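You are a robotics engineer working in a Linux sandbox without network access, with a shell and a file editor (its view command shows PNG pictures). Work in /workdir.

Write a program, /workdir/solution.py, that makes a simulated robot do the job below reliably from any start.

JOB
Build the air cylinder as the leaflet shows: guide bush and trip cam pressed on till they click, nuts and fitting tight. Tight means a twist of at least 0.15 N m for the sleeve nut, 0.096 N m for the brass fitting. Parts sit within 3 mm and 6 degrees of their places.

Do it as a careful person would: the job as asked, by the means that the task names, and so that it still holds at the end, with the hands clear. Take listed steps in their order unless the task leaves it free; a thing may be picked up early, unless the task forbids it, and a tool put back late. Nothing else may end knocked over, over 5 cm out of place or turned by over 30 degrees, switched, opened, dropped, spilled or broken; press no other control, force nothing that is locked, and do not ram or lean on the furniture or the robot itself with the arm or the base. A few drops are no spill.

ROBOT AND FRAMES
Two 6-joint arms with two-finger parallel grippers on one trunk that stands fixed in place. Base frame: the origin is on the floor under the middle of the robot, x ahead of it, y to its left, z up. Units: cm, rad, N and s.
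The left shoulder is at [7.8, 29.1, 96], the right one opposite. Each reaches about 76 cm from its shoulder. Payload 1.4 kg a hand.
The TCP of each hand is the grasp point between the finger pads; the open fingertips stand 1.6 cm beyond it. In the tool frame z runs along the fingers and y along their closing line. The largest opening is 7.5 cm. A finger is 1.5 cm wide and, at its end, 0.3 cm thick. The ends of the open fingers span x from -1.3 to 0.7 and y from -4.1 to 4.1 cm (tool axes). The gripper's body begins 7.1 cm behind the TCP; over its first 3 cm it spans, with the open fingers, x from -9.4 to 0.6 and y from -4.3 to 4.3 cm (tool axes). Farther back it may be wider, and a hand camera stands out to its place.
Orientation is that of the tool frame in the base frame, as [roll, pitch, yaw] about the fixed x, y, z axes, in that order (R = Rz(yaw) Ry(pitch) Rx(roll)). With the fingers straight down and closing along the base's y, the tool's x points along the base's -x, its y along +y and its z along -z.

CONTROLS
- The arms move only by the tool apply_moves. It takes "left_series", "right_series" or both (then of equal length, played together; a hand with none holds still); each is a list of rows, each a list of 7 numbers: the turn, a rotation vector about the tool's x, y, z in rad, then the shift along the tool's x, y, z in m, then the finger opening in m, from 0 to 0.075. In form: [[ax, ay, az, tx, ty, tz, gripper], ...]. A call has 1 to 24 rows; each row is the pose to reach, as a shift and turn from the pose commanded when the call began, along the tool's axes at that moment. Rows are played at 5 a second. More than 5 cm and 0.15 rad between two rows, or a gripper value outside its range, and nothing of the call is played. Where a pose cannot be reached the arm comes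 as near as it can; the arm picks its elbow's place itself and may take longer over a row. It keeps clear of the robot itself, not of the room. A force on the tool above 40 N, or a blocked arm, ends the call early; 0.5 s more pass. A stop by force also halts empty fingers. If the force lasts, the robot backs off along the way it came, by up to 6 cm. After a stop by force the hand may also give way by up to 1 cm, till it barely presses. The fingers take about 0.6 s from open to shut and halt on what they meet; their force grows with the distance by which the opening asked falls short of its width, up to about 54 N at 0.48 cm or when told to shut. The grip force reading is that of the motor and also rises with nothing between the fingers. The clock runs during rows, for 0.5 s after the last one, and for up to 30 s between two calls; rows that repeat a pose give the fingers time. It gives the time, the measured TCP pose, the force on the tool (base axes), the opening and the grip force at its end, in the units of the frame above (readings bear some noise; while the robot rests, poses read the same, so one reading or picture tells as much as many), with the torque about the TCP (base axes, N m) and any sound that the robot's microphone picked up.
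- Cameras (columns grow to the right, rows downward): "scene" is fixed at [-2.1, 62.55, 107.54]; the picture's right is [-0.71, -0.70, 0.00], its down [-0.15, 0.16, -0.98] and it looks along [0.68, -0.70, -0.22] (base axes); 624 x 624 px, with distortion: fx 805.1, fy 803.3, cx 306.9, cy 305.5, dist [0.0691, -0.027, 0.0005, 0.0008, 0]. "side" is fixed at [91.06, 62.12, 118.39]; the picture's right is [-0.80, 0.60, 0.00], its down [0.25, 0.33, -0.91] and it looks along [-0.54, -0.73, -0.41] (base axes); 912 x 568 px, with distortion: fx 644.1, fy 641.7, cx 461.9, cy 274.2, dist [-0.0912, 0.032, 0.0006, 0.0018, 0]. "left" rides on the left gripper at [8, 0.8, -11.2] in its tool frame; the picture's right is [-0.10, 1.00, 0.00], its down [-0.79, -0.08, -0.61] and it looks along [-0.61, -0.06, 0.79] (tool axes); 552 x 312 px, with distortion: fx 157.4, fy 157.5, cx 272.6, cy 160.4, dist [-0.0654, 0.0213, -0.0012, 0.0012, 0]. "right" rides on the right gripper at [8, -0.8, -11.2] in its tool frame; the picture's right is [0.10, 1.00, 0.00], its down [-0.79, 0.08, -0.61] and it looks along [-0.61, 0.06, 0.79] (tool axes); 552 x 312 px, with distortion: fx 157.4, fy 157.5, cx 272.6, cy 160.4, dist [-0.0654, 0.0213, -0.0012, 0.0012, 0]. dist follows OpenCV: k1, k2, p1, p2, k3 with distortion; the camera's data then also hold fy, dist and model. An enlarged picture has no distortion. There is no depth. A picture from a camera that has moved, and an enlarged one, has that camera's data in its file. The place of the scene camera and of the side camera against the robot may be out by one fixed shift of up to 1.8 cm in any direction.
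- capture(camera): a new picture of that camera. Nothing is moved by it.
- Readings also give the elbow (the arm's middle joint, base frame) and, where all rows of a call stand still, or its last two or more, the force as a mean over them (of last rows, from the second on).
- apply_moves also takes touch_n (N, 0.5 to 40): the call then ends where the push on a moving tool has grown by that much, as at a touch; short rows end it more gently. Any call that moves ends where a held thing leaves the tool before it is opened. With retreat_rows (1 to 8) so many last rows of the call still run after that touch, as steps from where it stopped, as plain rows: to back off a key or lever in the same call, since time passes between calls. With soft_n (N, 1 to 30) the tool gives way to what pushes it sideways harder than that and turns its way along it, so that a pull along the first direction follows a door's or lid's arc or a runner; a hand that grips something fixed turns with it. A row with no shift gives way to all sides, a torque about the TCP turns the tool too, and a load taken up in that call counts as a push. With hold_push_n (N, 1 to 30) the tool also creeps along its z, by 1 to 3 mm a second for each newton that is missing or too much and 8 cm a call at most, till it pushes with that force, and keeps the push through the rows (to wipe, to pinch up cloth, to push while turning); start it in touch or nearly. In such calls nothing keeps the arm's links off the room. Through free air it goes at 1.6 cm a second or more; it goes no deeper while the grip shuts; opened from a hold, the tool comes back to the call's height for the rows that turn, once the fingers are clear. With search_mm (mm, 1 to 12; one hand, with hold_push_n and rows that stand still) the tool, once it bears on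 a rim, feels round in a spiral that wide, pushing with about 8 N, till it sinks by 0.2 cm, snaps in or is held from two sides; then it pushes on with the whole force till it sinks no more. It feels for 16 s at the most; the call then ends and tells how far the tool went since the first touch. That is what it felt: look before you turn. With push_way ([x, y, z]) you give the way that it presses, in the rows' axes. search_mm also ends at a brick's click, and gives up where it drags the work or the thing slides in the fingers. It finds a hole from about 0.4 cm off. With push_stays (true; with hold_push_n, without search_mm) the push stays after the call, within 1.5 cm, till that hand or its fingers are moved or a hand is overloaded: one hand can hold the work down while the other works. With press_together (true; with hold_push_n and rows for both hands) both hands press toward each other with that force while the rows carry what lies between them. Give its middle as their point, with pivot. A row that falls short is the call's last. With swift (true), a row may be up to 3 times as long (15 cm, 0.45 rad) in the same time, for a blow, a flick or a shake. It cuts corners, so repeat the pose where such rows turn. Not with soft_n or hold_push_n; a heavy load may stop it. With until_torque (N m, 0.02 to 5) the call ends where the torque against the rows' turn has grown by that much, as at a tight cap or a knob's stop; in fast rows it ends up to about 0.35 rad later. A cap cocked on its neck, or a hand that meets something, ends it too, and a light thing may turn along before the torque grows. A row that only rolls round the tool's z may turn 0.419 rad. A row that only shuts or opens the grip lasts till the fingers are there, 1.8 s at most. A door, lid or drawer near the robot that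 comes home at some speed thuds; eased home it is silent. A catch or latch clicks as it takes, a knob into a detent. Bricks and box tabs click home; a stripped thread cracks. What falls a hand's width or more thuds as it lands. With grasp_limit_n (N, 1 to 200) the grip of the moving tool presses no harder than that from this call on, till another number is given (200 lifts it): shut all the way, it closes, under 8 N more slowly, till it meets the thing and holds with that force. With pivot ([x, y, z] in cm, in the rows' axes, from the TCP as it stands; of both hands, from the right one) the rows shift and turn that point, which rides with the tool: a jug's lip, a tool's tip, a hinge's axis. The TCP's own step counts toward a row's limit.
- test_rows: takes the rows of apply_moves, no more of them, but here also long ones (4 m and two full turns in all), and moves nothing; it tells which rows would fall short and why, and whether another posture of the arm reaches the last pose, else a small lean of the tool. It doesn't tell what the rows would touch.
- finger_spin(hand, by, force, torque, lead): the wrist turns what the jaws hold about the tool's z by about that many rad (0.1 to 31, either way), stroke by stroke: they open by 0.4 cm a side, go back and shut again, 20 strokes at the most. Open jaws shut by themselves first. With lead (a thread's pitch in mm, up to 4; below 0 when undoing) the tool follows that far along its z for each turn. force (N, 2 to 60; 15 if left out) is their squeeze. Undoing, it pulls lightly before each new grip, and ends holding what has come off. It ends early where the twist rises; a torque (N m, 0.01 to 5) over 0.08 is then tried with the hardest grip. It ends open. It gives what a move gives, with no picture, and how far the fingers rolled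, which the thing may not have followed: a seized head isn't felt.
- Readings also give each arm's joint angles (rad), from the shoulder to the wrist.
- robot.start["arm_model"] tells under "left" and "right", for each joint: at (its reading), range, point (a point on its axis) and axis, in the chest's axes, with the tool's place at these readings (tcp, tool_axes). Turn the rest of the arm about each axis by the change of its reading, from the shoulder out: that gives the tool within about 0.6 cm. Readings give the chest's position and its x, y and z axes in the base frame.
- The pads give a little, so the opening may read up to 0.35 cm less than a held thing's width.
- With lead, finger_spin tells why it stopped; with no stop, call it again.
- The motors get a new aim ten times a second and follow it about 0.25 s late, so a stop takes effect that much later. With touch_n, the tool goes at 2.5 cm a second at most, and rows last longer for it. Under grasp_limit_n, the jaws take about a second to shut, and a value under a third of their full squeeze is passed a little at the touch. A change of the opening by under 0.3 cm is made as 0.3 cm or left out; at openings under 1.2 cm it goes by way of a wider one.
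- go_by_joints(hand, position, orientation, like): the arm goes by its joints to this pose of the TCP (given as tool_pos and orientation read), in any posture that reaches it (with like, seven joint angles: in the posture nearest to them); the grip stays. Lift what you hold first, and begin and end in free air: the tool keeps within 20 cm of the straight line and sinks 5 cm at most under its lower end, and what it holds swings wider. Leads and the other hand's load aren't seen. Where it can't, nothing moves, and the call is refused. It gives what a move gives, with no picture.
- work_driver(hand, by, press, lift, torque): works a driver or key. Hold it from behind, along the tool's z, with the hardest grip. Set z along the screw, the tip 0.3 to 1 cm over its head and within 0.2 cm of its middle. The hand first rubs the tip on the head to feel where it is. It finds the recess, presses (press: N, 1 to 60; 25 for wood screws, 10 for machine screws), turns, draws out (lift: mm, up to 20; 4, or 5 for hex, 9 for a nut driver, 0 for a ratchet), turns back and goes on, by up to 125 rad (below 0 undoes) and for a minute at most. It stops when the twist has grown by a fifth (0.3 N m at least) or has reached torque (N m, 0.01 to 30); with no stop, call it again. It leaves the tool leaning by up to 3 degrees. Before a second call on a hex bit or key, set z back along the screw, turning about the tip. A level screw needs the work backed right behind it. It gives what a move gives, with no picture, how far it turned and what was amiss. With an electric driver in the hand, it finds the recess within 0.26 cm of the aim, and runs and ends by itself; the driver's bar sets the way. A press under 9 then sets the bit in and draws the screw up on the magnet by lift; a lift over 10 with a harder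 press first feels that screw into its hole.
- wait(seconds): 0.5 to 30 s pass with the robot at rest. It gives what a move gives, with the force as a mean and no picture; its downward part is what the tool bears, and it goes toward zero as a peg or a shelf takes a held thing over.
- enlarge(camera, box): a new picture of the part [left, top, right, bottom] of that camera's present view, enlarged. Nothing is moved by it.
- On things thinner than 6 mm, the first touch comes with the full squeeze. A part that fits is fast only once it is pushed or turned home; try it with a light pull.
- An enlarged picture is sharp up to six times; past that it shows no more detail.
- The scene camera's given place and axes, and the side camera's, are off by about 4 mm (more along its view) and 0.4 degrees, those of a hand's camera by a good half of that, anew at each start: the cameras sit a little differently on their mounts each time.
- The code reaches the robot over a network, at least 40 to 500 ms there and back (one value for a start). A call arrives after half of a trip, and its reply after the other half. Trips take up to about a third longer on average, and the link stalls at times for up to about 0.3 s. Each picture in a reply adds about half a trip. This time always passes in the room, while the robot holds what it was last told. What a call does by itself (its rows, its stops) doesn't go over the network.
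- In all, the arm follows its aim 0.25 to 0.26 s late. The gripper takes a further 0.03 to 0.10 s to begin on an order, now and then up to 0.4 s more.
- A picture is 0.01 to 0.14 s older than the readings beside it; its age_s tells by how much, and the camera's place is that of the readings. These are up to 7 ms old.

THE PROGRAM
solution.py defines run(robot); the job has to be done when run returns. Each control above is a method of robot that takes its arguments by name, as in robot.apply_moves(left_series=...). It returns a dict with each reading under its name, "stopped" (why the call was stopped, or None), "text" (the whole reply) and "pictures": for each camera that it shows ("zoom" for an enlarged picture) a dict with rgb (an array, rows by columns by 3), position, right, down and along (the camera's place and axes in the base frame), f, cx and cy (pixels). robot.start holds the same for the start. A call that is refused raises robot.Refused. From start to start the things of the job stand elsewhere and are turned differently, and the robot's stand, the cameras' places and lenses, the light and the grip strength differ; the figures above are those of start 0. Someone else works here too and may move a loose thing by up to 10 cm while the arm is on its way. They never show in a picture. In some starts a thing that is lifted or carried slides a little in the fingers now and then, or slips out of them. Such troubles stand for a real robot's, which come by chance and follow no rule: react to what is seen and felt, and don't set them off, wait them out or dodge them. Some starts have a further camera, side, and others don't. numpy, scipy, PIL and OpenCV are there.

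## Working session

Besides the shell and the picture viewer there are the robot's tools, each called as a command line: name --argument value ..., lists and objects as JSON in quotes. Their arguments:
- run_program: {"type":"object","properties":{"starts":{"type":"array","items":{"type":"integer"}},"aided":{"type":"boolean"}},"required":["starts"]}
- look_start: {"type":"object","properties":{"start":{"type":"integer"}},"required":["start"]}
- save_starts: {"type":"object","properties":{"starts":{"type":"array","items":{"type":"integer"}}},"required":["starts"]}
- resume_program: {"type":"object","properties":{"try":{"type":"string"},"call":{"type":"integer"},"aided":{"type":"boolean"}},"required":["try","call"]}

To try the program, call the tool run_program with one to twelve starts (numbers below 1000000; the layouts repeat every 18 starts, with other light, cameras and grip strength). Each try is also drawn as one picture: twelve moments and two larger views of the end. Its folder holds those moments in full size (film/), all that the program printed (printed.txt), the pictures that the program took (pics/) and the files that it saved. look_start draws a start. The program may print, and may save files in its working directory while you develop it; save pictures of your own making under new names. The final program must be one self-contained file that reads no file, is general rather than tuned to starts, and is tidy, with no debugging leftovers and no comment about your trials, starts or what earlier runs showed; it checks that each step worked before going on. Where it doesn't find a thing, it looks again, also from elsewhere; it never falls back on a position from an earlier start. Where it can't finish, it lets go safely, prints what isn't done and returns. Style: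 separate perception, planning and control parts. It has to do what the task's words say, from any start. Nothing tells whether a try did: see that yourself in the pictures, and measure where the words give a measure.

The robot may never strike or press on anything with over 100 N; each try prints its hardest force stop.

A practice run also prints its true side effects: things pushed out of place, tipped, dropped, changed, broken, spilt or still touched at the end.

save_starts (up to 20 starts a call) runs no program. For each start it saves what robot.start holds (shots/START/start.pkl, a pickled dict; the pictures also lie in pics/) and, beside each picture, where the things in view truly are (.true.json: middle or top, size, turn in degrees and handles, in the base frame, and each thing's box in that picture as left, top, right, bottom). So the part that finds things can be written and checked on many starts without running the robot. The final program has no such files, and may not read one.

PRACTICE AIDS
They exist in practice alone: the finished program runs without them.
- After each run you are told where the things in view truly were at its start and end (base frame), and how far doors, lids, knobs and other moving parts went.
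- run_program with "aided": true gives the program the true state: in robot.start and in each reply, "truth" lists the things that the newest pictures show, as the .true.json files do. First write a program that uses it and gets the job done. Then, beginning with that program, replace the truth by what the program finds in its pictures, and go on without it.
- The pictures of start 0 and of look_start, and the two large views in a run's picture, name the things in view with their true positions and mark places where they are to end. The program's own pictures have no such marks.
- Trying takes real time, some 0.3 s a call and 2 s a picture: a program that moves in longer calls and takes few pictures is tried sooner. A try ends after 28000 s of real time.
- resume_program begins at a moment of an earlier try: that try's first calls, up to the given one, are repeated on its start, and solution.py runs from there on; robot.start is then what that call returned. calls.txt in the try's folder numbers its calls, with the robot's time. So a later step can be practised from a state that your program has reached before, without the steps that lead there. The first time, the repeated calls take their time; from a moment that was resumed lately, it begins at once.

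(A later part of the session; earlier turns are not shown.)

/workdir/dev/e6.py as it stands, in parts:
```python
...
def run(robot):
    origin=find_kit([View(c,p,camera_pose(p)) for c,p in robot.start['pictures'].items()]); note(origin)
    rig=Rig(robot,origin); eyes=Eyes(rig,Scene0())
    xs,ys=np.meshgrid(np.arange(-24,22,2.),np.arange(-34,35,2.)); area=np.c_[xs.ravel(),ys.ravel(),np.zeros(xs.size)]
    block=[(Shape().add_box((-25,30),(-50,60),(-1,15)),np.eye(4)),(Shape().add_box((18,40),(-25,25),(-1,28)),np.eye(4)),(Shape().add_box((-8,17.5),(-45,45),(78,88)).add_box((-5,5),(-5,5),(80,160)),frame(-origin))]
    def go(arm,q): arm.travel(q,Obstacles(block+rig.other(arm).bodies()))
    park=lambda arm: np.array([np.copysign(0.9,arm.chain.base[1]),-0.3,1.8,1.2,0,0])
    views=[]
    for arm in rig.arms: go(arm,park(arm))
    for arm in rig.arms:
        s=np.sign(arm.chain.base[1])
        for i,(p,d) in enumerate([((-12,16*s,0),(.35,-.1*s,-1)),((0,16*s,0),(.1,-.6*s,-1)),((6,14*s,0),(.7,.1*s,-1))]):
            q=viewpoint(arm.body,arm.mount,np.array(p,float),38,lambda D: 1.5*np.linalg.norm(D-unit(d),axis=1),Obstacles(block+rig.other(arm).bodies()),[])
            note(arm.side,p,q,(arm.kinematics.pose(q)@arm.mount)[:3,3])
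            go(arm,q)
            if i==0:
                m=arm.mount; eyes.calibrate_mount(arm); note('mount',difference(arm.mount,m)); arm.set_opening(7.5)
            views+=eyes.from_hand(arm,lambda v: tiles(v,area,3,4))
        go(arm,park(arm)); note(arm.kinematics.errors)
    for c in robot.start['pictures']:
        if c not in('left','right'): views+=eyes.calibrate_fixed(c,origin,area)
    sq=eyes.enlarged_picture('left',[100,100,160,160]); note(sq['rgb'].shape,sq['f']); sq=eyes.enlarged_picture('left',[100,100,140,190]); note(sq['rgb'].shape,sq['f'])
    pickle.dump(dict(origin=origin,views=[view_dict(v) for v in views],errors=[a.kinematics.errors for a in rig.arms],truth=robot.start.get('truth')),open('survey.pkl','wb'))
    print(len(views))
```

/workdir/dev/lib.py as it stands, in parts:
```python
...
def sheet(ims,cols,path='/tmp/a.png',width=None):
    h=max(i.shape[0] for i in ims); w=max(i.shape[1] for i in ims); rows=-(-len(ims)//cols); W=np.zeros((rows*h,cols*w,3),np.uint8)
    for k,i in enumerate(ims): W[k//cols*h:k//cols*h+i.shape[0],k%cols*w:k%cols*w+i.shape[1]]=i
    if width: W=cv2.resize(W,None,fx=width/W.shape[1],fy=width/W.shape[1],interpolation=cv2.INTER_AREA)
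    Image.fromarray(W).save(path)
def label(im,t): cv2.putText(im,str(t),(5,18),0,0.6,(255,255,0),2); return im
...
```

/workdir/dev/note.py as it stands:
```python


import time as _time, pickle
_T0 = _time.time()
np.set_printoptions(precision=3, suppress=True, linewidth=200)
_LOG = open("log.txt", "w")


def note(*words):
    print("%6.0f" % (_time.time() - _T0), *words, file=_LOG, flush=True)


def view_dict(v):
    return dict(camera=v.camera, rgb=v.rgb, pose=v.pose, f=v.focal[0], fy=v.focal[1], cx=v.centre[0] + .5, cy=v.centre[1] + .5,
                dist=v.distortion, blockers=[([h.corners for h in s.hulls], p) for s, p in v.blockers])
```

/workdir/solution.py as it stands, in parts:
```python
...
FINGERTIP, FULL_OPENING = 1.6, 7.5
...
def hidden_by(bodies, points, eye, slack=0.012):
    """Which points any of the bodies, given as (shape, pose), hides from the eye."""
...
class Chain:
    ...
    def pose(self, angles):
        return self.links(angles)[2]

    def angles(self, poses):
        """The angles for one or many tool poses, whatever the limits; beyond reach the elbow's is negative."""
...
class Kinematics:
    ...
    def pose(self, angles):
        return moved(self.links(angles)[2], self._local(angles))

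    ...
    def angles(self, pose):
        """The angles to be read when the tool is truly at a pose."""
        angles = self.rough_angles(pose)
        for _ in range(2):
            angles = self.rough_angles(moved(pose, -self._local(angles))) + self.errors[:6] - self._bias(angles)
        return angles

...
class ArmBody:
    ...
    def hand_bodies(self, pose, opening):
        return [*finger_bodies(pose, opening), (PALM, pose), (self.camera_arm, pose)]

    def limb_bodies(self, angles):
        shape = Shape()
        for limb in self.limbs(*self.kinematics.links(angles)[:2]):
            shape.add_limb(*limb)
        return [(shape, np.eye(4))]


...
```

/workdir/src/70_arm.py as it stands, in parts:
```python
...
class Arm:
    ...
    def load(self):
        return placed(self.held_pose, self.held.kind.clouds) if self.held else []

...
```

run_program --starts '[19,31]'

```text
start 19: the program ran to its end; ended at 55 s after 60 calls; force stops 0; side effects: none; picture: runs/009_start19/film.png
truly, at the start (base frame, cm): buffer ring middle [18.8, 13.9, 75.2], turned 26.0 degrees; cylinder barrel middle [37.5, 10.8, 79.0], turned -34.0 degrees; rodded piston middle [47.6, -10.3, 81.0], turned -29.0 degrees; return spring middle [51.4, 3.3, 77.8], turned 124.0 degrees; front cap middle [18.7, 22.0, 76.2], turned -102.0 degrees; nylon washer middle [26.6, 3.8, 75.9], turned -90.0 degrees; nylon washer middle [26.6, -1.4, 75.9], turned -90.0 degrees; nylon washer middle [26.6, -6.6, 75.9], turned -90.0 degrees; nylon washer middle [26.6, -11.8, 75.9], turned -90.0 degrees; guide bush middle [46.6, 21.0, 75.7], turned -66.0 degrees; sleeve nut middle [17.8, -1.6, 75.1], turned 99.0 degrees; sleeve nut middle [37.4, -18.1, 75.9], turned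 34.0 degrees; sleeve nut middle [27.0, -17.6, 75.9], turned 97.0 degrees; sleeve nut middle [47.9, -28.8, 75.9], turned 121.0 degrees; trip cam middle [17.7, -13.2, 75.5], turned -163.0 degrees; brass fitting middle [47.8, -17.2, 75.7], turned 59.0 degrees
truly, at the end (base frame, cm): buffer ring middle [18.8, 13.9, 75.2], turned 26.0 degrees; cylinder barrel middle [37.5, 10.8, 79.0], turned -34.0 degrees; rodded piston middle [47.6, -10.3, 81.0], turned -29.0 degrees; return spring middle [51.4, 3.3, 77.8], turned 124.0 degrees; front cap middle [18.7, 22.0, 76.2], turned -102.0 degrees; nylon washer middle [26.6, 3.8, 75.9], turned -90.0 degrees; nylon washer middle [26.6, -1.4, 75.9], turned -90.0 degrees; nylon washer middle [26.6, -6.6, 75.9], turned -90.0 degrees; nylon washer middle [26.6, -11.8, 75.9], turned -90.0 degrees; guide bush middle [46.6, 21.0, 75.7], turned -66.0 degrees; sleeve nut middle [37.4, -18.1, 75.9], turned 34.0 degrees; sleeve nut middle [27.0, -17.6, 75.9], turned 97.0 degrees; sleeve nut middle [47.9, -28.8, 75.9], turned 121.0 degrees; trip cam middle [17.7, -13.2, 75.5], turned -163.0 degrees; brass fitting middle [47.8, -17.2, 75.7], turned 59.0 degrees; lab shirt middle [30.7, 44.1, 79.0], its own corners (two of the hem, then the upper outer ends) [[20.9, 48.4, 74.6], [24.1, 46.5, 74.5], [21.1, 40.1, 77.4], [21.1, 41.6, 74.8]], the middle of its top edge [36.6, 42.0, 82.2], 12% lying open
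36

start 31: the program ran to its end; ended at 66 s after 59 calls; force stops 0; side effects: none; picture: runs/009_start31/film.png
truly, at the start (base frame, cm): buffer ring middle [41.9, -11.9, 75.3], turned -44.0 degrees; cylinder barrel middle [69.4, -5.3, 79.0], turned -180.0 degrees; rodded piston middle [62.4, 6.8, 81.0], turned -47.0 degrees; return spring middle [66.7, -22.3, 77.8], turned -157.0 degrees; front cap middle [54.1, 1.0, 76.4], turned -90.0 degrees; nylon washer middle [46.6, -6.2, 75.9], turned -90.0 degrees; nylon washer middle [46.6, -11.4, 75.9], turned -90.0 degrees; nylon washer middle [46.6, -16.6, 75.9], turned -90.0 degrees; nylon washer middle [46.6, -21.8, 75.9], turned -90.0 degrees; guide bush middle [35.4, 9.8, 74.9], turned -79.0 degrees; sleeve nut middle [45.2, -2.8, 75.9], turned -5.0 degrees; sleeve nut middle [50.3, -13.3, 75.9], turned 164.0 degrees; sleeve nut middle [49.1, -26.0, 75.9], turned 167.0 degrees; sleeve nut middle [46.1, -33.4, 75.9], turned 44.0 degrees; trip cam middle [56.8, -38.9, 76.0], turned -123.0 degrees; brass fitting middle [70.1, -26.6, 75.7], turned -53.0 degrees
truly, at the end (base frame, cm): buffer ring middle [41.9, -11.9, 75.3], turned -44.0 degrees; cylinder barrel middle [69.4, -5.3, 79.0], turned -180.0 degrees; rodded piston middle [62.4, 6.8, 81.0], turned -47.0 degrees; return spring middle [66.7, -22.3, 77.8], turned -157.0 degrees; front cap middle [54.1, 1.0, 76.4], turned -90.0 degrees; nylon washer middle [46.6, -6.2, 75.9], turned -90.0 degrees; nylon washer middle [46.6, -11.4, 75.9], turned -90.0 degrees; nylon washer middle [46.6, -16.6, 75.9], turned -90.0 degrees; nylon washer middle [46.6, -21.8, 75.9], turned -90.0 degrees; guide bush middle [35.4, 9.8, 74.9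], turned -79.0 degrees; sleeve nut middle [45.2, -2.8, 75.9], turned -5.0 degrees; sleeve nut middle [50.3, -13.3, 75.9], turned 164.0 degrees; sleeve nut middle [49.1, -26.0, 75.9], turned 167.0 degrees; sleeve nut middle [46.1, -33.4, 75.9], turned 44.0 degrees; trip cam middle [56.8, -38.9, 76.0], turned -123.0 degrees; brass fitting middle [70.1, -26.6, 75.7], turned -53.0 degrees
34
```

```bash
cd /workdir; cat runs/009_start19/log.txt; grep -v "left (\|right (" runs/009_start31/log.txt; cat > /tmp/t9.py <<'E'
exec(open('/workdir/dev/lib.py').read())
D=pickle.load(open(sys.argv[1]+'/survey.pkl','rb'))
sheet([label(cv2.resize(d['rgb'],(368,210),interpolation=cv2.INTER_AREA),d['camera']) for d in D['views']],5)
E
python /tmp/t9.py runs/009_start19
```

```text
     0 [40. -5. 74.]
     4 left (-12, np.float64(16.0), 0) [-0.735 -0.     1.701  1.263 -0.091 -0.465] [-23.359  19.472  36.096]
     9 mount [ 0.246  0.363  0.052  0.003 -0.003  0.   ]
    13 hand left doubt 11.30 share 0.68 found 1331 [ 0.72  -1.054 -0.693 -0.006  0.021  0.034]
    13 left (0, np.float64(16.0), 0) [-0.302  0.105  1.595  1.209  0.324  1.006] [-4.37  34.4   32.944]
    18 hand left doubt 0.99 share 0.68 found 889 [-0.002 -0.096  0.071 -0.001 -0.005 -0.003]
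    18 left (6, np.float64(14.0), 0) [-0.673  0.316  1.493  1.197 -0.174 -0.89 ] [-15.574   9.856  31.024]
    23 hand left doubt 0.39 share 0.69 found 1275 [ 0.018 -0.045 -0.059 -0.002  0.     0.003]
    25 [ 0.005  0.001  0.     0.01   0.019 -0.029  0.     0.    -0.    -0.    -0.    -0.     0.907 -0.726 -0.852  0.003 -0.003  0.002 -0.022 -0.     0.012 -0.001  0.002 -0.   ]
    25 right (-12, np.float64(-16.0), 0) [ 0.403 -0.21   1.89   1.264  0.028  0.139] [-23.363 -19.555  36.087]
    29 mount [-0.242 -0.11  -0.019  0.002  0.004  0.001]
    34 hand right doubt 11.25 share 0.67 found 1273 [ 0.5   -1.008 -0.699  0.029  0.012 -0.017]
    34 right (0, np.float64(-16.0), 0) [-0.006  0.139  1.717  1.235 -0.166 -1.334] [ -4.203 -37.357  31.142]
    39 hand right doubt 0.99 share 0.66 found 625 [ 0.208 -0.111  0.061  0.001 -0.003  0.002]
    39 right (6, np.float64(-14.0), 0) [0.473 0.145 1.712 1.134 0.162 0.703] [-15.371  -9.806  31.18 ]
    43 hand right doubt 0.37 share 0.67 found 1190 [ 0.087 -0.053  0.019  0.     0.002 -0.005]
    45 [-0.01   0.002 -0.008  0.005 -0.033  0.011  0.     0.    -0.     0.    -0.     0.     0.599 -1.193 -0.877 -0.003 -0.001 -0.004  0.061 -0.045 -0.004  0.     0.001  0.   ]
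    49 fixed scene share 0.71 found 1400 [ 0.287 -1.102 -1.349  0.006 -0.001  0.004]
    52 fixed side share 0.81 found 603 [ 0.348 -1.003 -1.033  0.    -0.003  0.004]
    53 (315, 552, 3) 782.7
    53 (315, 552, 3) 521.8
     1 [ 59. -15.  75.]
    10 mount [ 0.15   0.11  -0.334  0.003 -0.    -0.004]
    15 hand left doubt 11.11 share 0.66 found 1327 [-0.08  -0.741  0.239  0.018  0.018 -0.004]
    19 hand left doubt 0.98 share 0.63 found 823 [ 0.022  0.176  0.033  0.001 -0.003  0.004]
    23 hand left doubt 0.42 share 0.66 found 945 [ 0.044  0.076  0.037 -0.002  0.001 -0.001]
    26 [ 0.004  0.011  0.001  0.013  0.002  0.007  0.    -0.    -0.    -0.     0.001  0.    -0.106 -0.988  0.513  0.001 -0.001  0.001  0.02   0.034  0.001  0.     0.001 -0.   ]
    31 mount [-0.129 -0.184 -0.068 -0.    -0.001  0.   ]
    36 hand right doubt 10.50 share 0.65 found 1035 [-0.083 -0.86   0.485  0.007  0.041 -0.024]
    40 hand right doubt 0.71 share 0.64 found 848 [ 0.117  0.07  -0.093  0.003  0.005  0.004]
    44 hand right doubt 0.60 share 0.62 found 778 [-0.055  0.051 -0.042 -0.001  0.005  0.003]
    46 [ 0.003 -0.006  0.002  0.04  -0.004  0.027  0.     0.     0.     0.001  0.    -0.     0.792 -1.303 -0.024 -0.002 -0.     0.001  0.06  -0.01  -0.023  0.     0.     0.   ]
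    50 fixed scene share 0.73 found 1826 [ 0.457  0.359 -0.77   0.008 -0.004  0.001]
    55 fixed side share 0.69 found 2151 [ 0.24  -0.065 -0.104 -0.002  0.002  0.   ]
    56 (315, 552, 3) 782.7
    56 (315, 552, 3) 521.8
```

View /tmp/a.png

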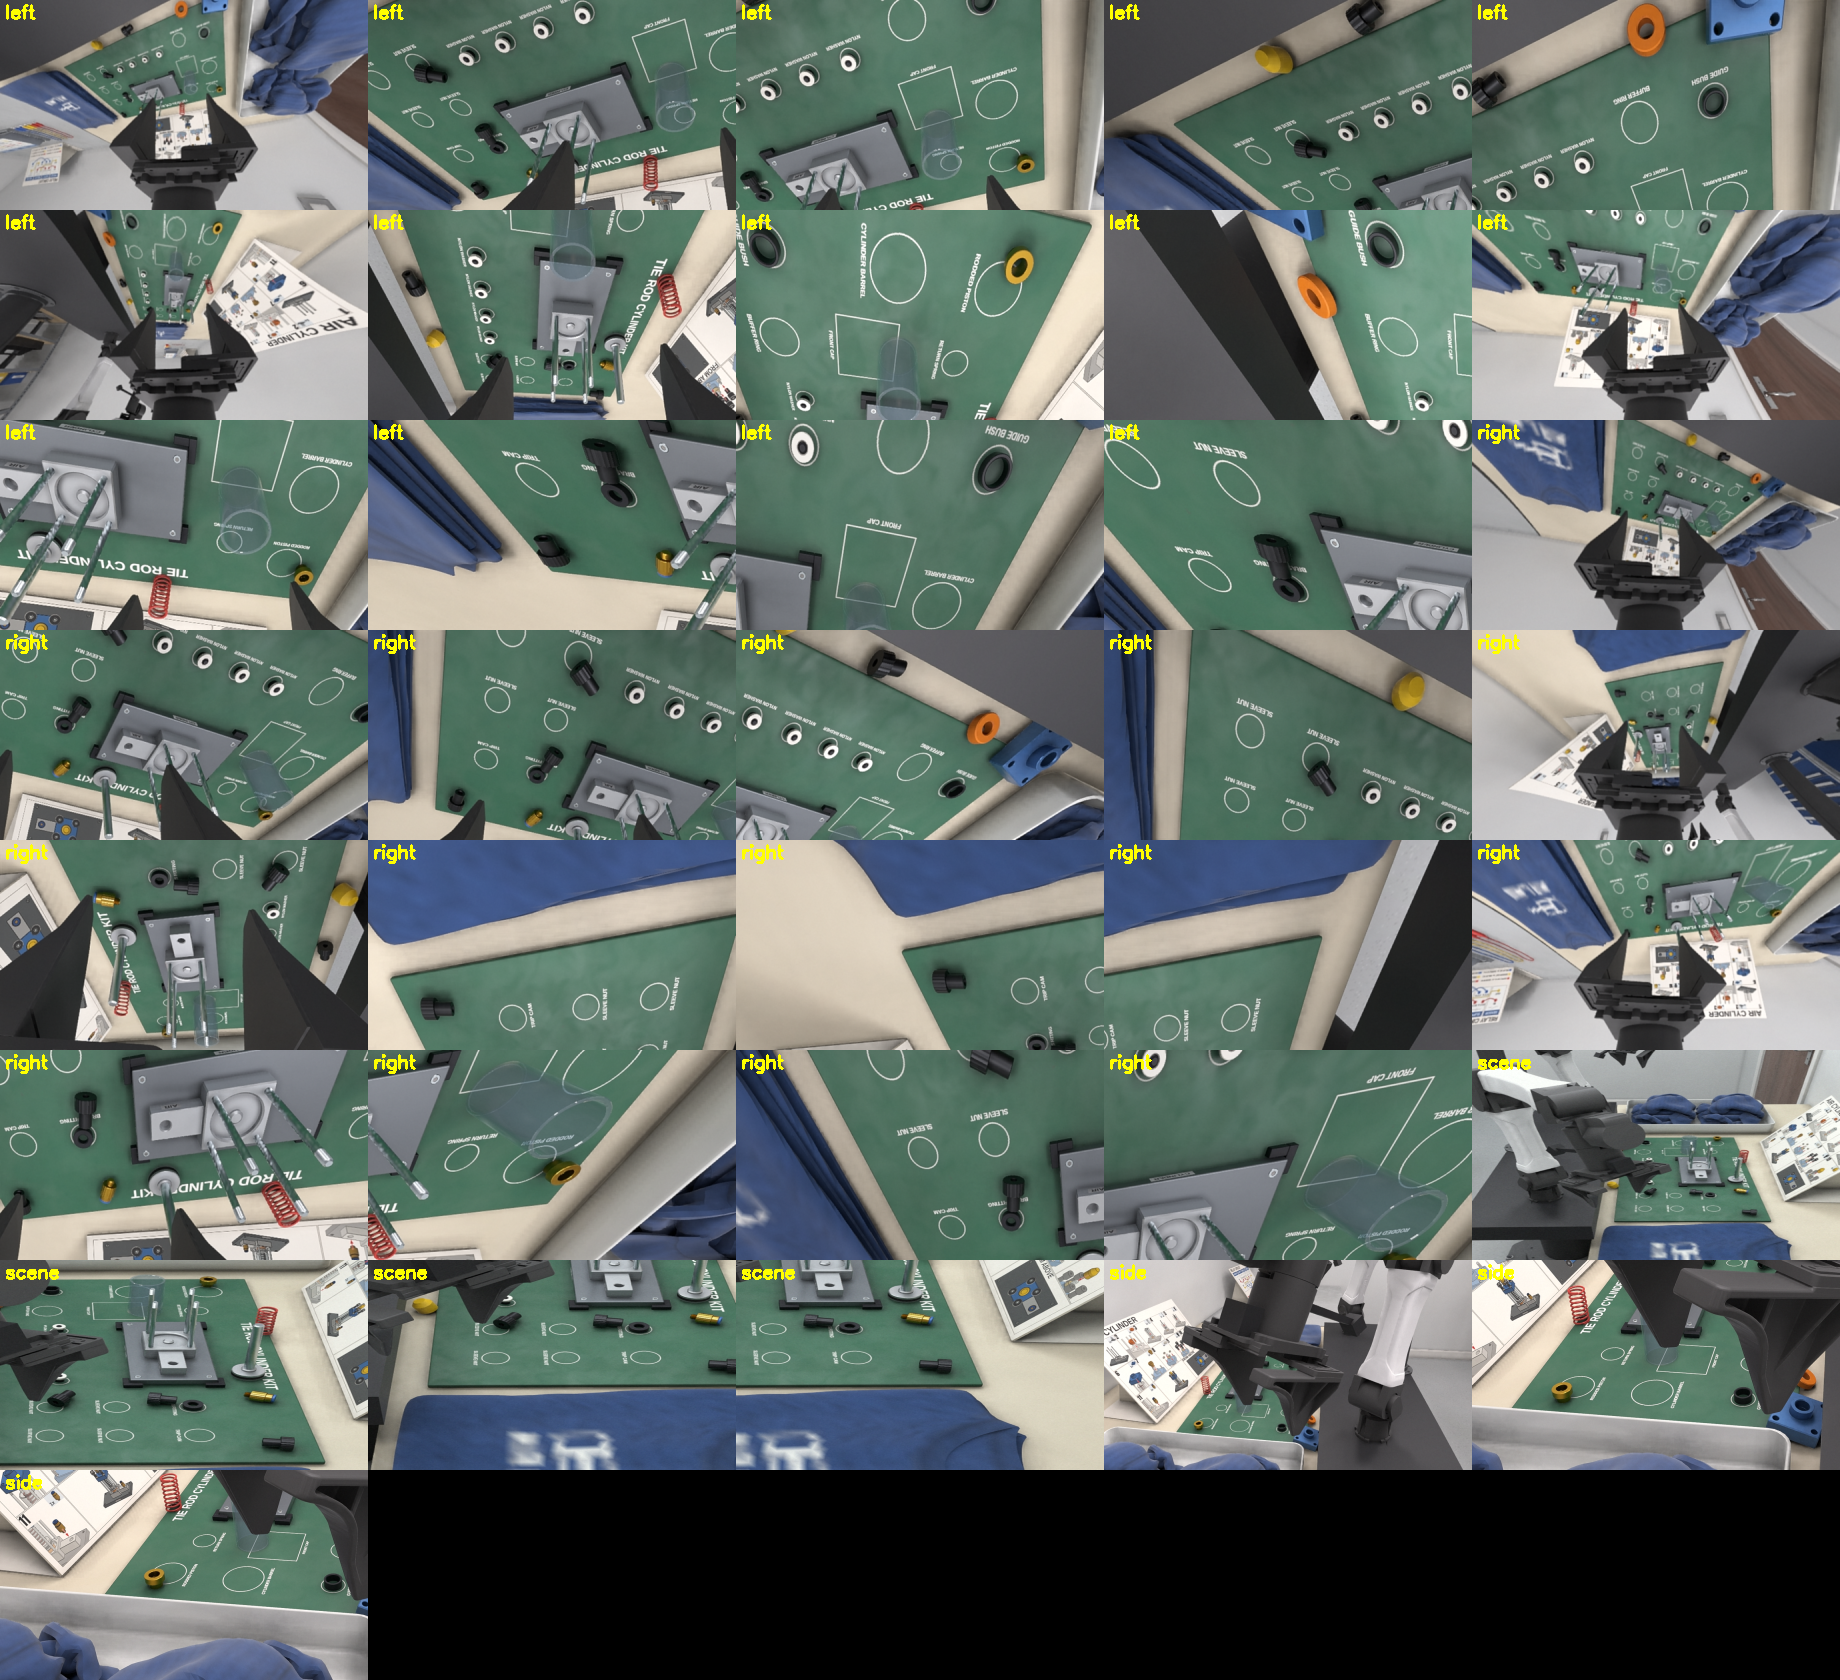

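```bash
cd /workdir; cat >> src/58_viewpoints.py <<'E'


def parking_angles(body, eyes, area):
    """A posture away from the work that hides little of the area from these places."""
    outward = np.sign(body.kinematics.chain.base[1])

    def cost(angles):
        bodies = body.hand_bodies(body.kinematics.pose(angles), FULL_OPENING) + body.limb_bodies(angles)
        return sum(hidden_by(bodies, area, eye).mean() for eye in eyes) + 0.05 * (abs(angles[0]) - angles[1])

    return min((np.array([outward * azimuth, shoulder, elbow, 1.2, 0, 0]) for azimuth in (0.2, 0.7, 1.3)
                for shoulder, elbow in ((-0.5, 1.9), (-0.8, 1.7), (-0.4, 1.1))), key=cost)
E
python - <<'E'
p='/workdir/dev/e6.py'; s=open(p).read()
s=s.replace("park=lambda arm: np.array([np.copysign(0.9,arm.chain.base[1]),-0.3,1.8,1.2,0,0])","park=lambda arm: parking_angles(arm.body,[np.array(p['position'])-origin for c,p in robot.start['pictures'].items() if c not in('left','right')],np.vstack([area[::3],area[(abs(area)<7).all(1)]+[0,0,15]]))")
s='\n'.join(l for l in s.split('\n') if 'sq=' not in l)
open(p,'w').write(s)
E
cat src/*.py dev/note.py dev/e6.py > solution.py
```

```text
(no output)
```

run_program --starts '[18,20,21,22,23,24,25,26]'

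```text
start 18: the program ran to its end; ended at 59 s after 56 calls; force stops 0; side effects: none; picture: runs/010_start18/film.png
truly, at the start (base frame, cm): buffer ring middle [42.3, 17.9, 75.3], turned -109.0 degrees; cylinder barrel middle [51.5, 25.0, 79.0], turned -35.0 degrees; rodded piston middle [71.1, 12.4, 81.0], turned -96.0 degrees; return spring middle [68.8, 2.8, 77.8], turned -57.0 degrees; front cap middle [65.3, 26.4, 76.4], turned 15.0 degrees; nylon washer middle [46.6, 8.8, 75.9], turned -90.0 degrees; nylon washer middle [46.6, 3.6, 75.9], turned -90.0 degrees; nylon washer middle [46.6, -1.6, 75.9], turned -90.0 degrees; nylon washer middle [46.6, -6.8, 75.9], turned -90.0 degrees; guide bush middle [51.8, 18.8, 75.7], turned 175.0 degrees; sleeve nut middle [52.6, -13.0, 75.9], turned -133.0 degrees; sleeve nut middle [41.9, 2.6, 75.9], turned -62.0 degrees; sleeve nut middle [67.3, -15.7, 75.9], turned -155.0 degrees; sleeve nut middle [41.7, -21.5, 75.9], turned -164.0 degrees; trip cam middle [35.6, -5.9, 75.2], turned 131.0 degrees; brass fitting middle [39.8, -11.3, 75.7], turned -85.0 degrees
truly, at the end (base frame, cm): buffer ring middle [42.3, 17.9, 75.3], turned -109.0 degrees; cylinder barrel middle [51.5, 25.0, 79.0], turned -35.0 degrees; rodded piston middle [71.1, 12.4, 81.0], turned -96.0 degrees; return spring middle [68.8, 2.8, 77.8], turned -57.0 degrees; front cap middle [65.3, 26.4, 76.4], turned 15.0 degrees; nylon washer middle [46.6, 8.8, 75.9], turned -90.0 degrees; nylon washer middle [46.6, 3.6, 75.9], turned -90.0 degrees; nylon washer middle [46.6, -1.6, 75.9], turned -90.0 degrees; nylon washer middle [46.6, -6.8, 75.9], turned -90.0 degrees; guide bush middle [51.8, 18.8, 75.7], turned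 175.0 degrees; sleeve nut middle [52.6, -13.0, 75.9], turned -133.0 degrees; sleeve nut middle [41.9, 2.6, 75.9], turned -62.0 degrees; sleeve nut middle [67.3, -15.7, 75.9], turned -155.0 degrees; sleeve nut middle [41.7, -21.5, 75.9], turned -164.0 degrees; trip cam middle [35.6, -5.9, 75.2], turned 131.0 degrees; brass fitting middle [39.8, -11.3, 75.7], turned -85.0 degrees
34

start 20: the program ran to its end; ended at 90 s after 58 calls; force stops 0; side effects: none; picture: runs/010_start20/film.png
truly, at the start (base frame, cm): buffer ring middle [37.4, 14.7, 75.3], turned 32.0 degrees; cylinder barrel middle [72.9, 33.9, 76.2], turned 99.0 degrees; rodded piston middle [43.7, 30.9, 81.0], turned -105.0 degrees; return spring middle [63.0, 23.7, 77.8], turned -64.0 degrees; front cap middle [49.1, 21.0, 76.4], turned -90.0 degrees; nylon washer middle [41.6, 13.8, 75.9], turned -90.0 degrees; nylon washer middle [41.6, 8.6, 75.9], turned -90.0 degrees; nylon washer middle [41.6, 3.4, 75.9], turned -90.0 degrees; nylon washer middle [41.6, -1.8, 75.9], turned -90.0 degrees; guide bush middle [35.4, 23.4, 75.7], turned 66.0 degrees; sleeve nut middle [48.4, -13.3, 75.9], turned -77.0 degrees; sleeve nut middle [37.6, 7.2, 75.9], turned -88.0 degrees; sleeve nut middle [66.8, 12.8, 75.9], turned -68.0 degrees; sleeve nut middle [45.9, 0.1, 75.9], turned 77.0 degrees; trip cam middle [44.3, -5.2, 76.0], turned 92.0 degrees; brass fitting middle [63.7, -3.0, 75.7], turned -2.0 degrees
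truly, at the end (base frame, cm): buffer ring middle [37.4, 14.7, 75.3], turned 32.0 degrees; cylinder barrel middle [72.9, 33.9, 76.2], turned 99.0 degrees; rodded piston middle [43.7, 30.9, 81.0], turned -105.0 degrees; return spring middle [63.0, 23.7, 77.8], turned -64.0 degrees; front cap middle [49.1, 21.0, 76.4], turned -90.0 degrees; nylon washer middle [41.6, 13.8, 75.9], turned -90.0 degrees; nylon washer middle [41.6, 8.6, 75.9], turned -90.0 degrees; nylon washer middle [41.6, 3.4, 75.9], turned -90.0 degrees; nylon washer middle [41.6, -1.8, 75.9], turned -90.0 degrees; guide bush middle [35.4, 23.4, 75.7], turned 66.0 degrees; sleeve nut middle [48.4, -13.3, 75.9], turned -77.0 degrees; sleeve nut middle [37.6, 7.2, 75.9], turned -88.0 degrees; sleeve nut middle [66.8, 12.8, 75.9], turned -68.0 degrees; sleeve nut middle [45.9, 0.1, 75.9], turned 77.0 degrees; trip cam middle [44.3, -5.2, 76.0], turned 92.0 degrees; brass fitting middle [63.7, -3.0, 75.7], turned -2.0 degrees
34

start 21: the program ran to its end; ended at 51 s after 55 calls; force stops 0; side effects: none; picture: runs/010_start21/film.png
truly, at the start (base frame, cm): buffer ring middle [20.8, 15.3, 75.3], turned -118.0 degrees; cylinder barrel middle [50.7, -1.0, 79.0], turned 8.0 degrees; rodded piston middle [47.5, 20.9, 81.0], turned -80.0 degrees; return spring middle [25.5, 25.9, 77.1], turned -170.0 degrees; front cap middle [36.5, 12.3, 76.4], turned -108.0 degrees; nylon washer middle [26.6, 3.8, 75.9], turned -90.0 degrees; nylon washer middle [26.6, -1.4, 75.9], turned -90.0 degrees; nylon washer middle [26.6, -6.6, 75.9], turned -90.0 degrees; nylon washer middle [26.6, -11.8, 75.9], turned -90.0 degrees; guide bush middle [21.5, -1.9, 75.7], turned 103.0 degrees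; sleeve nut middle [49.0, -10.5, 75.9], turned 135.0 degrees; sleeve nut middle [31.4, -7.5, 75.9], turned -19.0 degrees; sleeve nut middle [24.0, -24.4, 75.9], turned -76.0 degrees; sleeve nut middle [18.3, -29.1, 75.3], turned 161.0 degrees; trip cam middle [35.5, -27.4, 76.0], turned 28.0 degrees; brass fitting middle [22.6, -20.3, 75.7], turned 80.0 degrees
truly, at the end (base frame, cm): buffer ring middle [20.8, 15.3, 75.3], turned -118.0 degrees; cylinder barrel middle [50.7, -1.0, 79.0], turned 8.0 degrees; rodded piston middle [47.5, 20.9, 81.0], turned -80.0 degrees; return spring middle [25.5, 25.9, 77.1], turned -170.0 degrees; front cap middle [36.5, 12.3, 76.4], turned -108.0 degrees; nylon washer middle [26.6, 3.8, 75.9], turned -90.0 degrees; nylon washer middle [26.6, -1.4, 75.9], turned -90.0 degrees; nylon washer middle [26.6, -6.6, 75.9], turned -90.0 degrees; nylon washer middle [26.6, -11.8, 75.9], turned -90.0 degrees; guide bush middle [21.5, -1.9, 75.7], turned 103.0 degrees; sleeve nut middle [49.0, -10.5, 75.9], turned 135.0 degrees; sleeve nut middle [31.4, -7.5, 75.9], turned -19.0 degrees; sleeve nut middle [24.0, -24.4, 75.9], turned -76.0 degrees; sleeve nut middle [18.3, -29.1, 75.3], turned 161.0 degrees; trip cam middle [35.5, -27.4, 76.0], turned 28.0 degrees; brass fitting middle [22.6, -20.3, 75.7], turned 80.0 degrees
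33

start 22: the program ran to its end; ended at 65 s after 57 calls; force stops 0; side effects: none; picture: runs/010_start22/film.png
truly, at the start (base frame, cm): buffer ring middle [30.0, 19.3, 75.3], turned 105.0 degrees; cylinder barrel middle [45.9, 25.5, 79.0], turned -32.0 degrees; rodded piston middle [70.8, 26.6, 75.3], turned 95.0 degrees; return spring middle [31.4, 4.1, 77.8], turned 104.0 degrees; front cap middle [33.5, 27.4, 76.4], turned -73.0 degrees; nylon washer middle [36.6, 8.8, 75.9], turned -90.0 degrees; nylon washer middle [36.6, 3.6, 75.9], turned -90.0 degrees; nylon washer middle [36.6, -1.6, 75.9], turned -90.0 degrees; nylon washer middle [36.6, -6.8, 75.9], turned -90.0 degrees; guide bush middle [52.5, 30.6, 75.0], turned 24.0 degrees; sleeve nut middle [54.0, -15.2, 75.9], turned 97.0 degrees; sleeve nut middle [37.3, -10.5, 75.9], turned 28.0 degrees; sleeve nut middle [48.1, 17.2, 75.9], turned -26.0 degrees; sleeve nut middle [33.3, -4.3, 75.9], turned -38.0 degrees; trip cam middle [60.7, -4.4, 76.0], turned 113.0 degrees; brass fitting middle [41.6, -15.9, 75.7], turned -49.0 degrees
truly, at the end (base frame, cm): buffer ring middle [30.0, 19.3, 75.3], turned 105.0 degrees; cylinder barrel middle [45.9, 25.5, 79.0], turned -32.0 degrees; rodded piston middle [70.8, 26.6, 75.3], turned 95.0 degrees; return spring middle [31.4, 4.1, 77.8], turned 104.0 degrees; front cap middle [33.5, 27.4, 76.4], turned -73.0 degrees; nylon washer middle [36.6, 8.8, 75.9], turned -90.0 degrees; nylon washer middle [36.6, 3.6, 75.9], turned -90.0 degrees; nylon washer middle [36.6, -1.6, 75.9], turned -90.0 degrees; nylon washer middle [36.6, -6.8, 75.9], turned -90.0 degrees; guide bush middle [52.5, 30.6, 75.0], turned 24.0 degrees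; sleeve nut middle [54.0, -15.2, 75.9], turned 97.0 degrees; sleeve nut middle [37.3, -10.5, 75.9], turned 28.0 degrees; sleeve nut middle [48.1, 17.2, 75.9], turned -26.0 degrees; sleeve nut middle [33.3, -4.3, 75.9], turned -38.0 degrees; trip cam middle [60.7, -4.4, 76.0], turned 113.0 degrees; brass fitting middle [41.6, -15.9, 75.7], turned -49.0 degrees
35

start 23: the program ran to its end; ended at 57 s after 57 calls; force stops 0; side effects: none; picture: runs/010_start23/film.png
truly, at the start (base frame, cm): buffer ring middle [31.0, -5.9, 75.3], turned 18.0 degrees; cylinder barrel middle [50.3, -7.3, 79.0], turned 156.0 degrees; rodded piston middle [49.6, 10.5, 81.0], turned -52.0 degrees; return spring middle [21.8, 13.5, 77.8], turned -26.0 degrees; front cap middle [20.7, 1.5, 76.4], turned 160.0 degrees; nylon washer middle [26.6, -6.2, 75.9], turned -90.0 degrees; nylon washer middle [26.6, -11.4, 75.9], turned -90.0 degrees; nylon washer middle [26.6, -16.6, 75.9], turned -90.0 degrees; nylon washer middle [26.6, -21.8, 75.9], turned -90.0 degrees; guide bush middle [28.7, 10.4, 75.7], turned 158.0 degrees; sleeve nut middle [44.9, -38.1, 75.9], turned 59.0 degrees; sleeve nut middle [49.6, -38.1, 75.9], turned 180.0 degrees; sleeve nut middle [45.9, -33.0, 75.9], turned 121.0 degrees; sleeve nut middle [19.6, -38.1, 75.8], turned 65.0 degrees; trip cam middle [24.1, -30.7, 76.0], turned 44.0 degrees; brass fitting middle [38.2, 1.7, 75.7], turned -40.0 degrees
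truly, at the end (base frame, cm): buffer ring middle [31.0, -5.9, 75.3], turned 18.0 degrees; cylinder barrel middle [50.3, -7.3, 79.0], turned 156.0 degrees; rodded piston middle [49.6, 10.5, 81.0], turned -52.0 degrees; return spring middle [21.8, 13.5, 77.8], turned -26.0 degrees; front cap middle [20.7, 1.5, 76.4], turned 160.0 degrees; nylon washer middle [26.6, -6.2, 75.9], turned -90.0 degrees; nylon washer middle [26.6, -11.4, 75.9], turned -90.0 degrees; nylon washer middle [26.6, -16.6, 75.9], turned -90.0 degrees; nylon washer middle [26.6, -21.8, 75.9], turned -90.0 degrees; guide bush middle [28.7, 10.4, 75.7], turned 158.0 degrees; sleeve nut middle [44.9, -38.1, 75.9], turned 59.0 degrees; sleeve nut middle [49.6, -38.1, 75.9], turned 180.0 degrees; sleeve nut middle [45.9, -33.0, 75.9], turned 121.0 degrees; sleeve nut middle [19.6, -38.1, 75.8], turned 65.0 degrees; trip cam middle [24.1, -30.7, 76.0], turned 44.0 degrees; brass fitting middle [38.2, 1.7, 75.7], turned -40.0 degrees
35

start 24: the program ran to its end; ended at 69 s after 55 calls; force stops 0; side effects: none; picture: runs/010_start24/film.png
truly, at the start (base frame, cm): buffer ring middle [34.3, -6.4, 75.3], turned -135.0 degrees; cylinder barrel middle [38.2, 25.9, 78.6], turned 5.0 degrees; rodded piston middle [62.4, 8.1, 81.0], turned -178.0 degrees; return spring middle [68.3, 23.2, 77.0], turned -98.0 degrees; front cap middle [46.6, 20.4, 76.4], turned -91.0 degrees; nylon washer middle [41.6, 3.8, 75.9], turned -90.0 degrees; nylon washer middle [41.6, -1.4, 75.9], turned -90.0 degrees; nylon washer middle [41.6, -6.6, 75.9], turned -90.0 degrees; nylon washer middle [41.6, -11.8, 75.9], turned -90.0 degrees; guide bush middle [63.7, 13.2, 75.7], turned 79.0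 degrees; sleeve nut middle [64.4, -23.2, 75.9], turned -22.0 degrees; sleeve nut middle [46.8, 1.5, 75.9], turned 92.0 degrees; sleeve nut middle [36.9, -16.4, 75.9], turned 14.0 degrees; sleeve nut middle [50.1, -17.2, 75.9], turned -100.0 degrees; trip cam middle [35.3, -21.4, 76.0], turned -152.0 degrees; brass fitting middle [46.2, -3.9, 75.7], turned 36.0 degrees
truly, at the end (base frame, cm): buffer ring middle [34.3, -6.4, 75.3], turned -135.0 degrees; cylinder barrel middle [38.2, 25.9, 78.6], turned 5.0 degrees; rodded piston middle [62.4, 8.1, 81.0], turned -178.0 degrees; return spring middle [68.3, 23.2, 77.0], turned -98.0 degrees; front cap middle [46.6, 20.4, 76.4], turned -91.0 degrees; nylon washer middle [41.6, 3.8, 75.9], turned -90.0 degrees; nylon washer middle [41.6, -1.4, 75.9], turned -90.0 degrees; nylon washer middle [41.6, -6.6, 75.9], turned -90.0 degrees; nylon washer middle [41.6, -11.8, 75.9], turned -90.0 degrees; guide bush middle [63.7, 13.2, 75.7], turned 79.0 degrees; sleeve nut middle [64.4, -23.2, 75.9], turned -22.0 degrees; sleeve nut middle [46.8, 1.5, 75.9], turned 92.0 degrees; sleeve nut middle [36.9, -16.4, 75.9], turned 14.0 degrees; sleeve nut middle [50.1, -17.2, 75.9], turned -100.0 degrees; trip cam middle [35.3, -21.4, 76.0], turned -152.0 degrees; brass fitting middle [46.2, -3.9, 75.7], turned 36.0 degrees
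33

start 25: the program ran to its end; ended at 55 s after 56 calls; force stops 0; side effects: none; picture: runs/010_start25/film.png
truly, at the start (base frame, cm): buffer ring middle [24.2, -16.5, 75.3], turned 103.0 degrees; cylinder barrel middle [37.2, 15.6, 79.0], turned -13.0 degrees; rodded piston middle [28.7, 23.0, 80.2], turned 29.0 degrees; return spring middle [49.2, 9.9, 77.8], turned 40.0 degrees; front cap middle [30.2, 5.5, 76.4], turned 16.0 degrees; nylon washer middle [31.6, -1.2, 75.9], turned -90.0 degrees; nylon washer middle [31.6, -6.4, 75.9], turned -90.0 degrees; nylon washer middle [31.6, -11.6, 75.9], turned -90.0 degrees; nylon washer middle [31.6, -16.8, 75.9], turned -90.0 degrees; guide bush middle [51.0, 18.5, 75.7], turned -7.0 degrees; sleeve nut middle [33.5, -30.1, 75.9], turned -86.0 degrees; sleeve nut middle [54.1, -28.1, 75.9], turned -125.0 degrees; sleeve nut middle [34.7, -22.1, 75.9], turned -69.0 degrees; sleeve nut middle [52.1, -19.0, 75.9], turned 139.0 degrees; trip cam middle [53.2, 0.9, 76.0], turned -19.0 degrees; brass fitting middle [30.7, -23.2, 75.7], turned 70.0 degrees
truly, at the end (base frame, cm): buffer ring middle [24.2, -16.5, 75.3], turned 103.0 degrees; cylinder barrel middle [37.2, 15.6, 79.0], turned -13.0 degrees; rodded piston middle [28.7, 23.0, 80.2], turned 29.0 degrees; return spring middle [49.2, 9.9, 77.8], turned 40.0 degrees; front cap middle [30.2, 5.5, 76.4], turned 16.0 degrees; nylon washer middle [31.6, -1.2, 75.9], turned -90.0 degrees; nylon washer middle [31.6, -6.4, 75.9], turned -90.0 degrees; nylon washer middle [31.6, -11.6, 75.9], turned -90.0 degrees; nylon washer middle [31.6, -16.8, 75.9], turned -90.0 degrees; guide bush middle [51.0, 18.5, 75.7], turned -7.0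 degrees; sleeve nut middle [33.5, -30.1, 75.9], turned -86.0 degrees; sleeve nut middle [54.1, -28.1, 75.9], turned -125.0 degrees; sleeve nut middle [34.7, -22.1, 75.9], turned -69.0 degrees; sleeve nut middle [52.1, -19.0, 75.9], turned 139.0 degrees; trip cam middle [53.2, 0.9, 76.0], turned -19.0 degrees; brass fitting middle [30.7, -23.2, 75.7], turned 70.0 degrees
34

start 26: the program ran to its end; ended at 52 s after 57 calls; force stops 0; side effects: none; picture: runs/010_start26/film.png
truly, at the start (base frame, cm): buffer ring middle [58.0, -8.0, 75.3], turned -110.0 degrees; cylinder barrel middle [42.8, 12.2, 79.0], turned 155.0 degrees; rodded piston middle [71.9, 9.4, 75.3], turned -98.0 degrees; return spring middle [61.7, 5.6, 77.8], turned -93.0 degrees; front cap middle [45.4, 2.5, 76.4], turned 123.0 degrees; nylon washer middle [36.6, -6.2, 75.9], turned -90.0 degrees; nylon washer middle [36.6, -11.4, 75.9], turned -90.0 degrees; nylon washer middle [36.6, -16.6, 75.9], turned -90.0 degrees; nylon washer middle [36.6, -21.8, 75.9], turned -90.0 degrees; guide bush middle [31.3, 7.9, 75.7], turned 123.0 degrees; sleeve nut middle [30.1, -30.5, 75.9], turned 160.0 degrees; sleeve nut middle [34.4, -39.2, 75.9], turned -23.0 degrees; sleeve nut middle [35.8, -2.5, 75.9], turned 52.0 degrees; sleeve nut middle [37.6, -32.8, 75.9], turned -88.0 degrees; trip cam middle [53.8, -37.5, 76.0], turned -95.0 degrees; brass fitting middle [31.7, -17.7, 75.7], turned -15.0 degrees
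truly, at the end (base frame, cm): buffer ring middle [58.0, -8.0, 75.3], turned -110.0 degrees; cylinder barrel middle [42.8, 12.2, 79.0], turned 155.0 degrees; rodded piston middle [71.9, 9.4, 75.3], turned -98.0 degrees; return spring middle [61.7, 5.6, 77.8], turned -93.0 degrees; front cap middle [45.4, 2.5, 76.4], turned 123.0 degrees; nylon washer middle [36.6, -6.2, 75.9], turned -90.0 degrees; nylon washer middle [36.6, -11.4, 75.9], turned -90.0 degrees; nylon washer middle [36.6, -16.6, 75.9], turned -90.0 degrees; nylon washer middle [36.6, -21.8, 75.9], turned -90.0 degrees; guide bush middle [31.3, 7.9, 75.7], turned 123.0 degrees; sleeve nut middle [30.1, -30.5, 75.9], turned 160.0 degrees; sleeve nut middle [34.4, -39.2, 75.9], turned -23.0 degrees; sleeve nut middle [35.8, -2.5, 75.9], turned 52.0 degrees; sleeve nut middle [37.6, -32.8, 75.9], turned -88.0 degrees; trip cam middle [53.8, -37.5, 76.0], turned -95.0 degrees; brass fitting middle [31.7, -17.7, 75.7], turned -15.0 degrees
35
```

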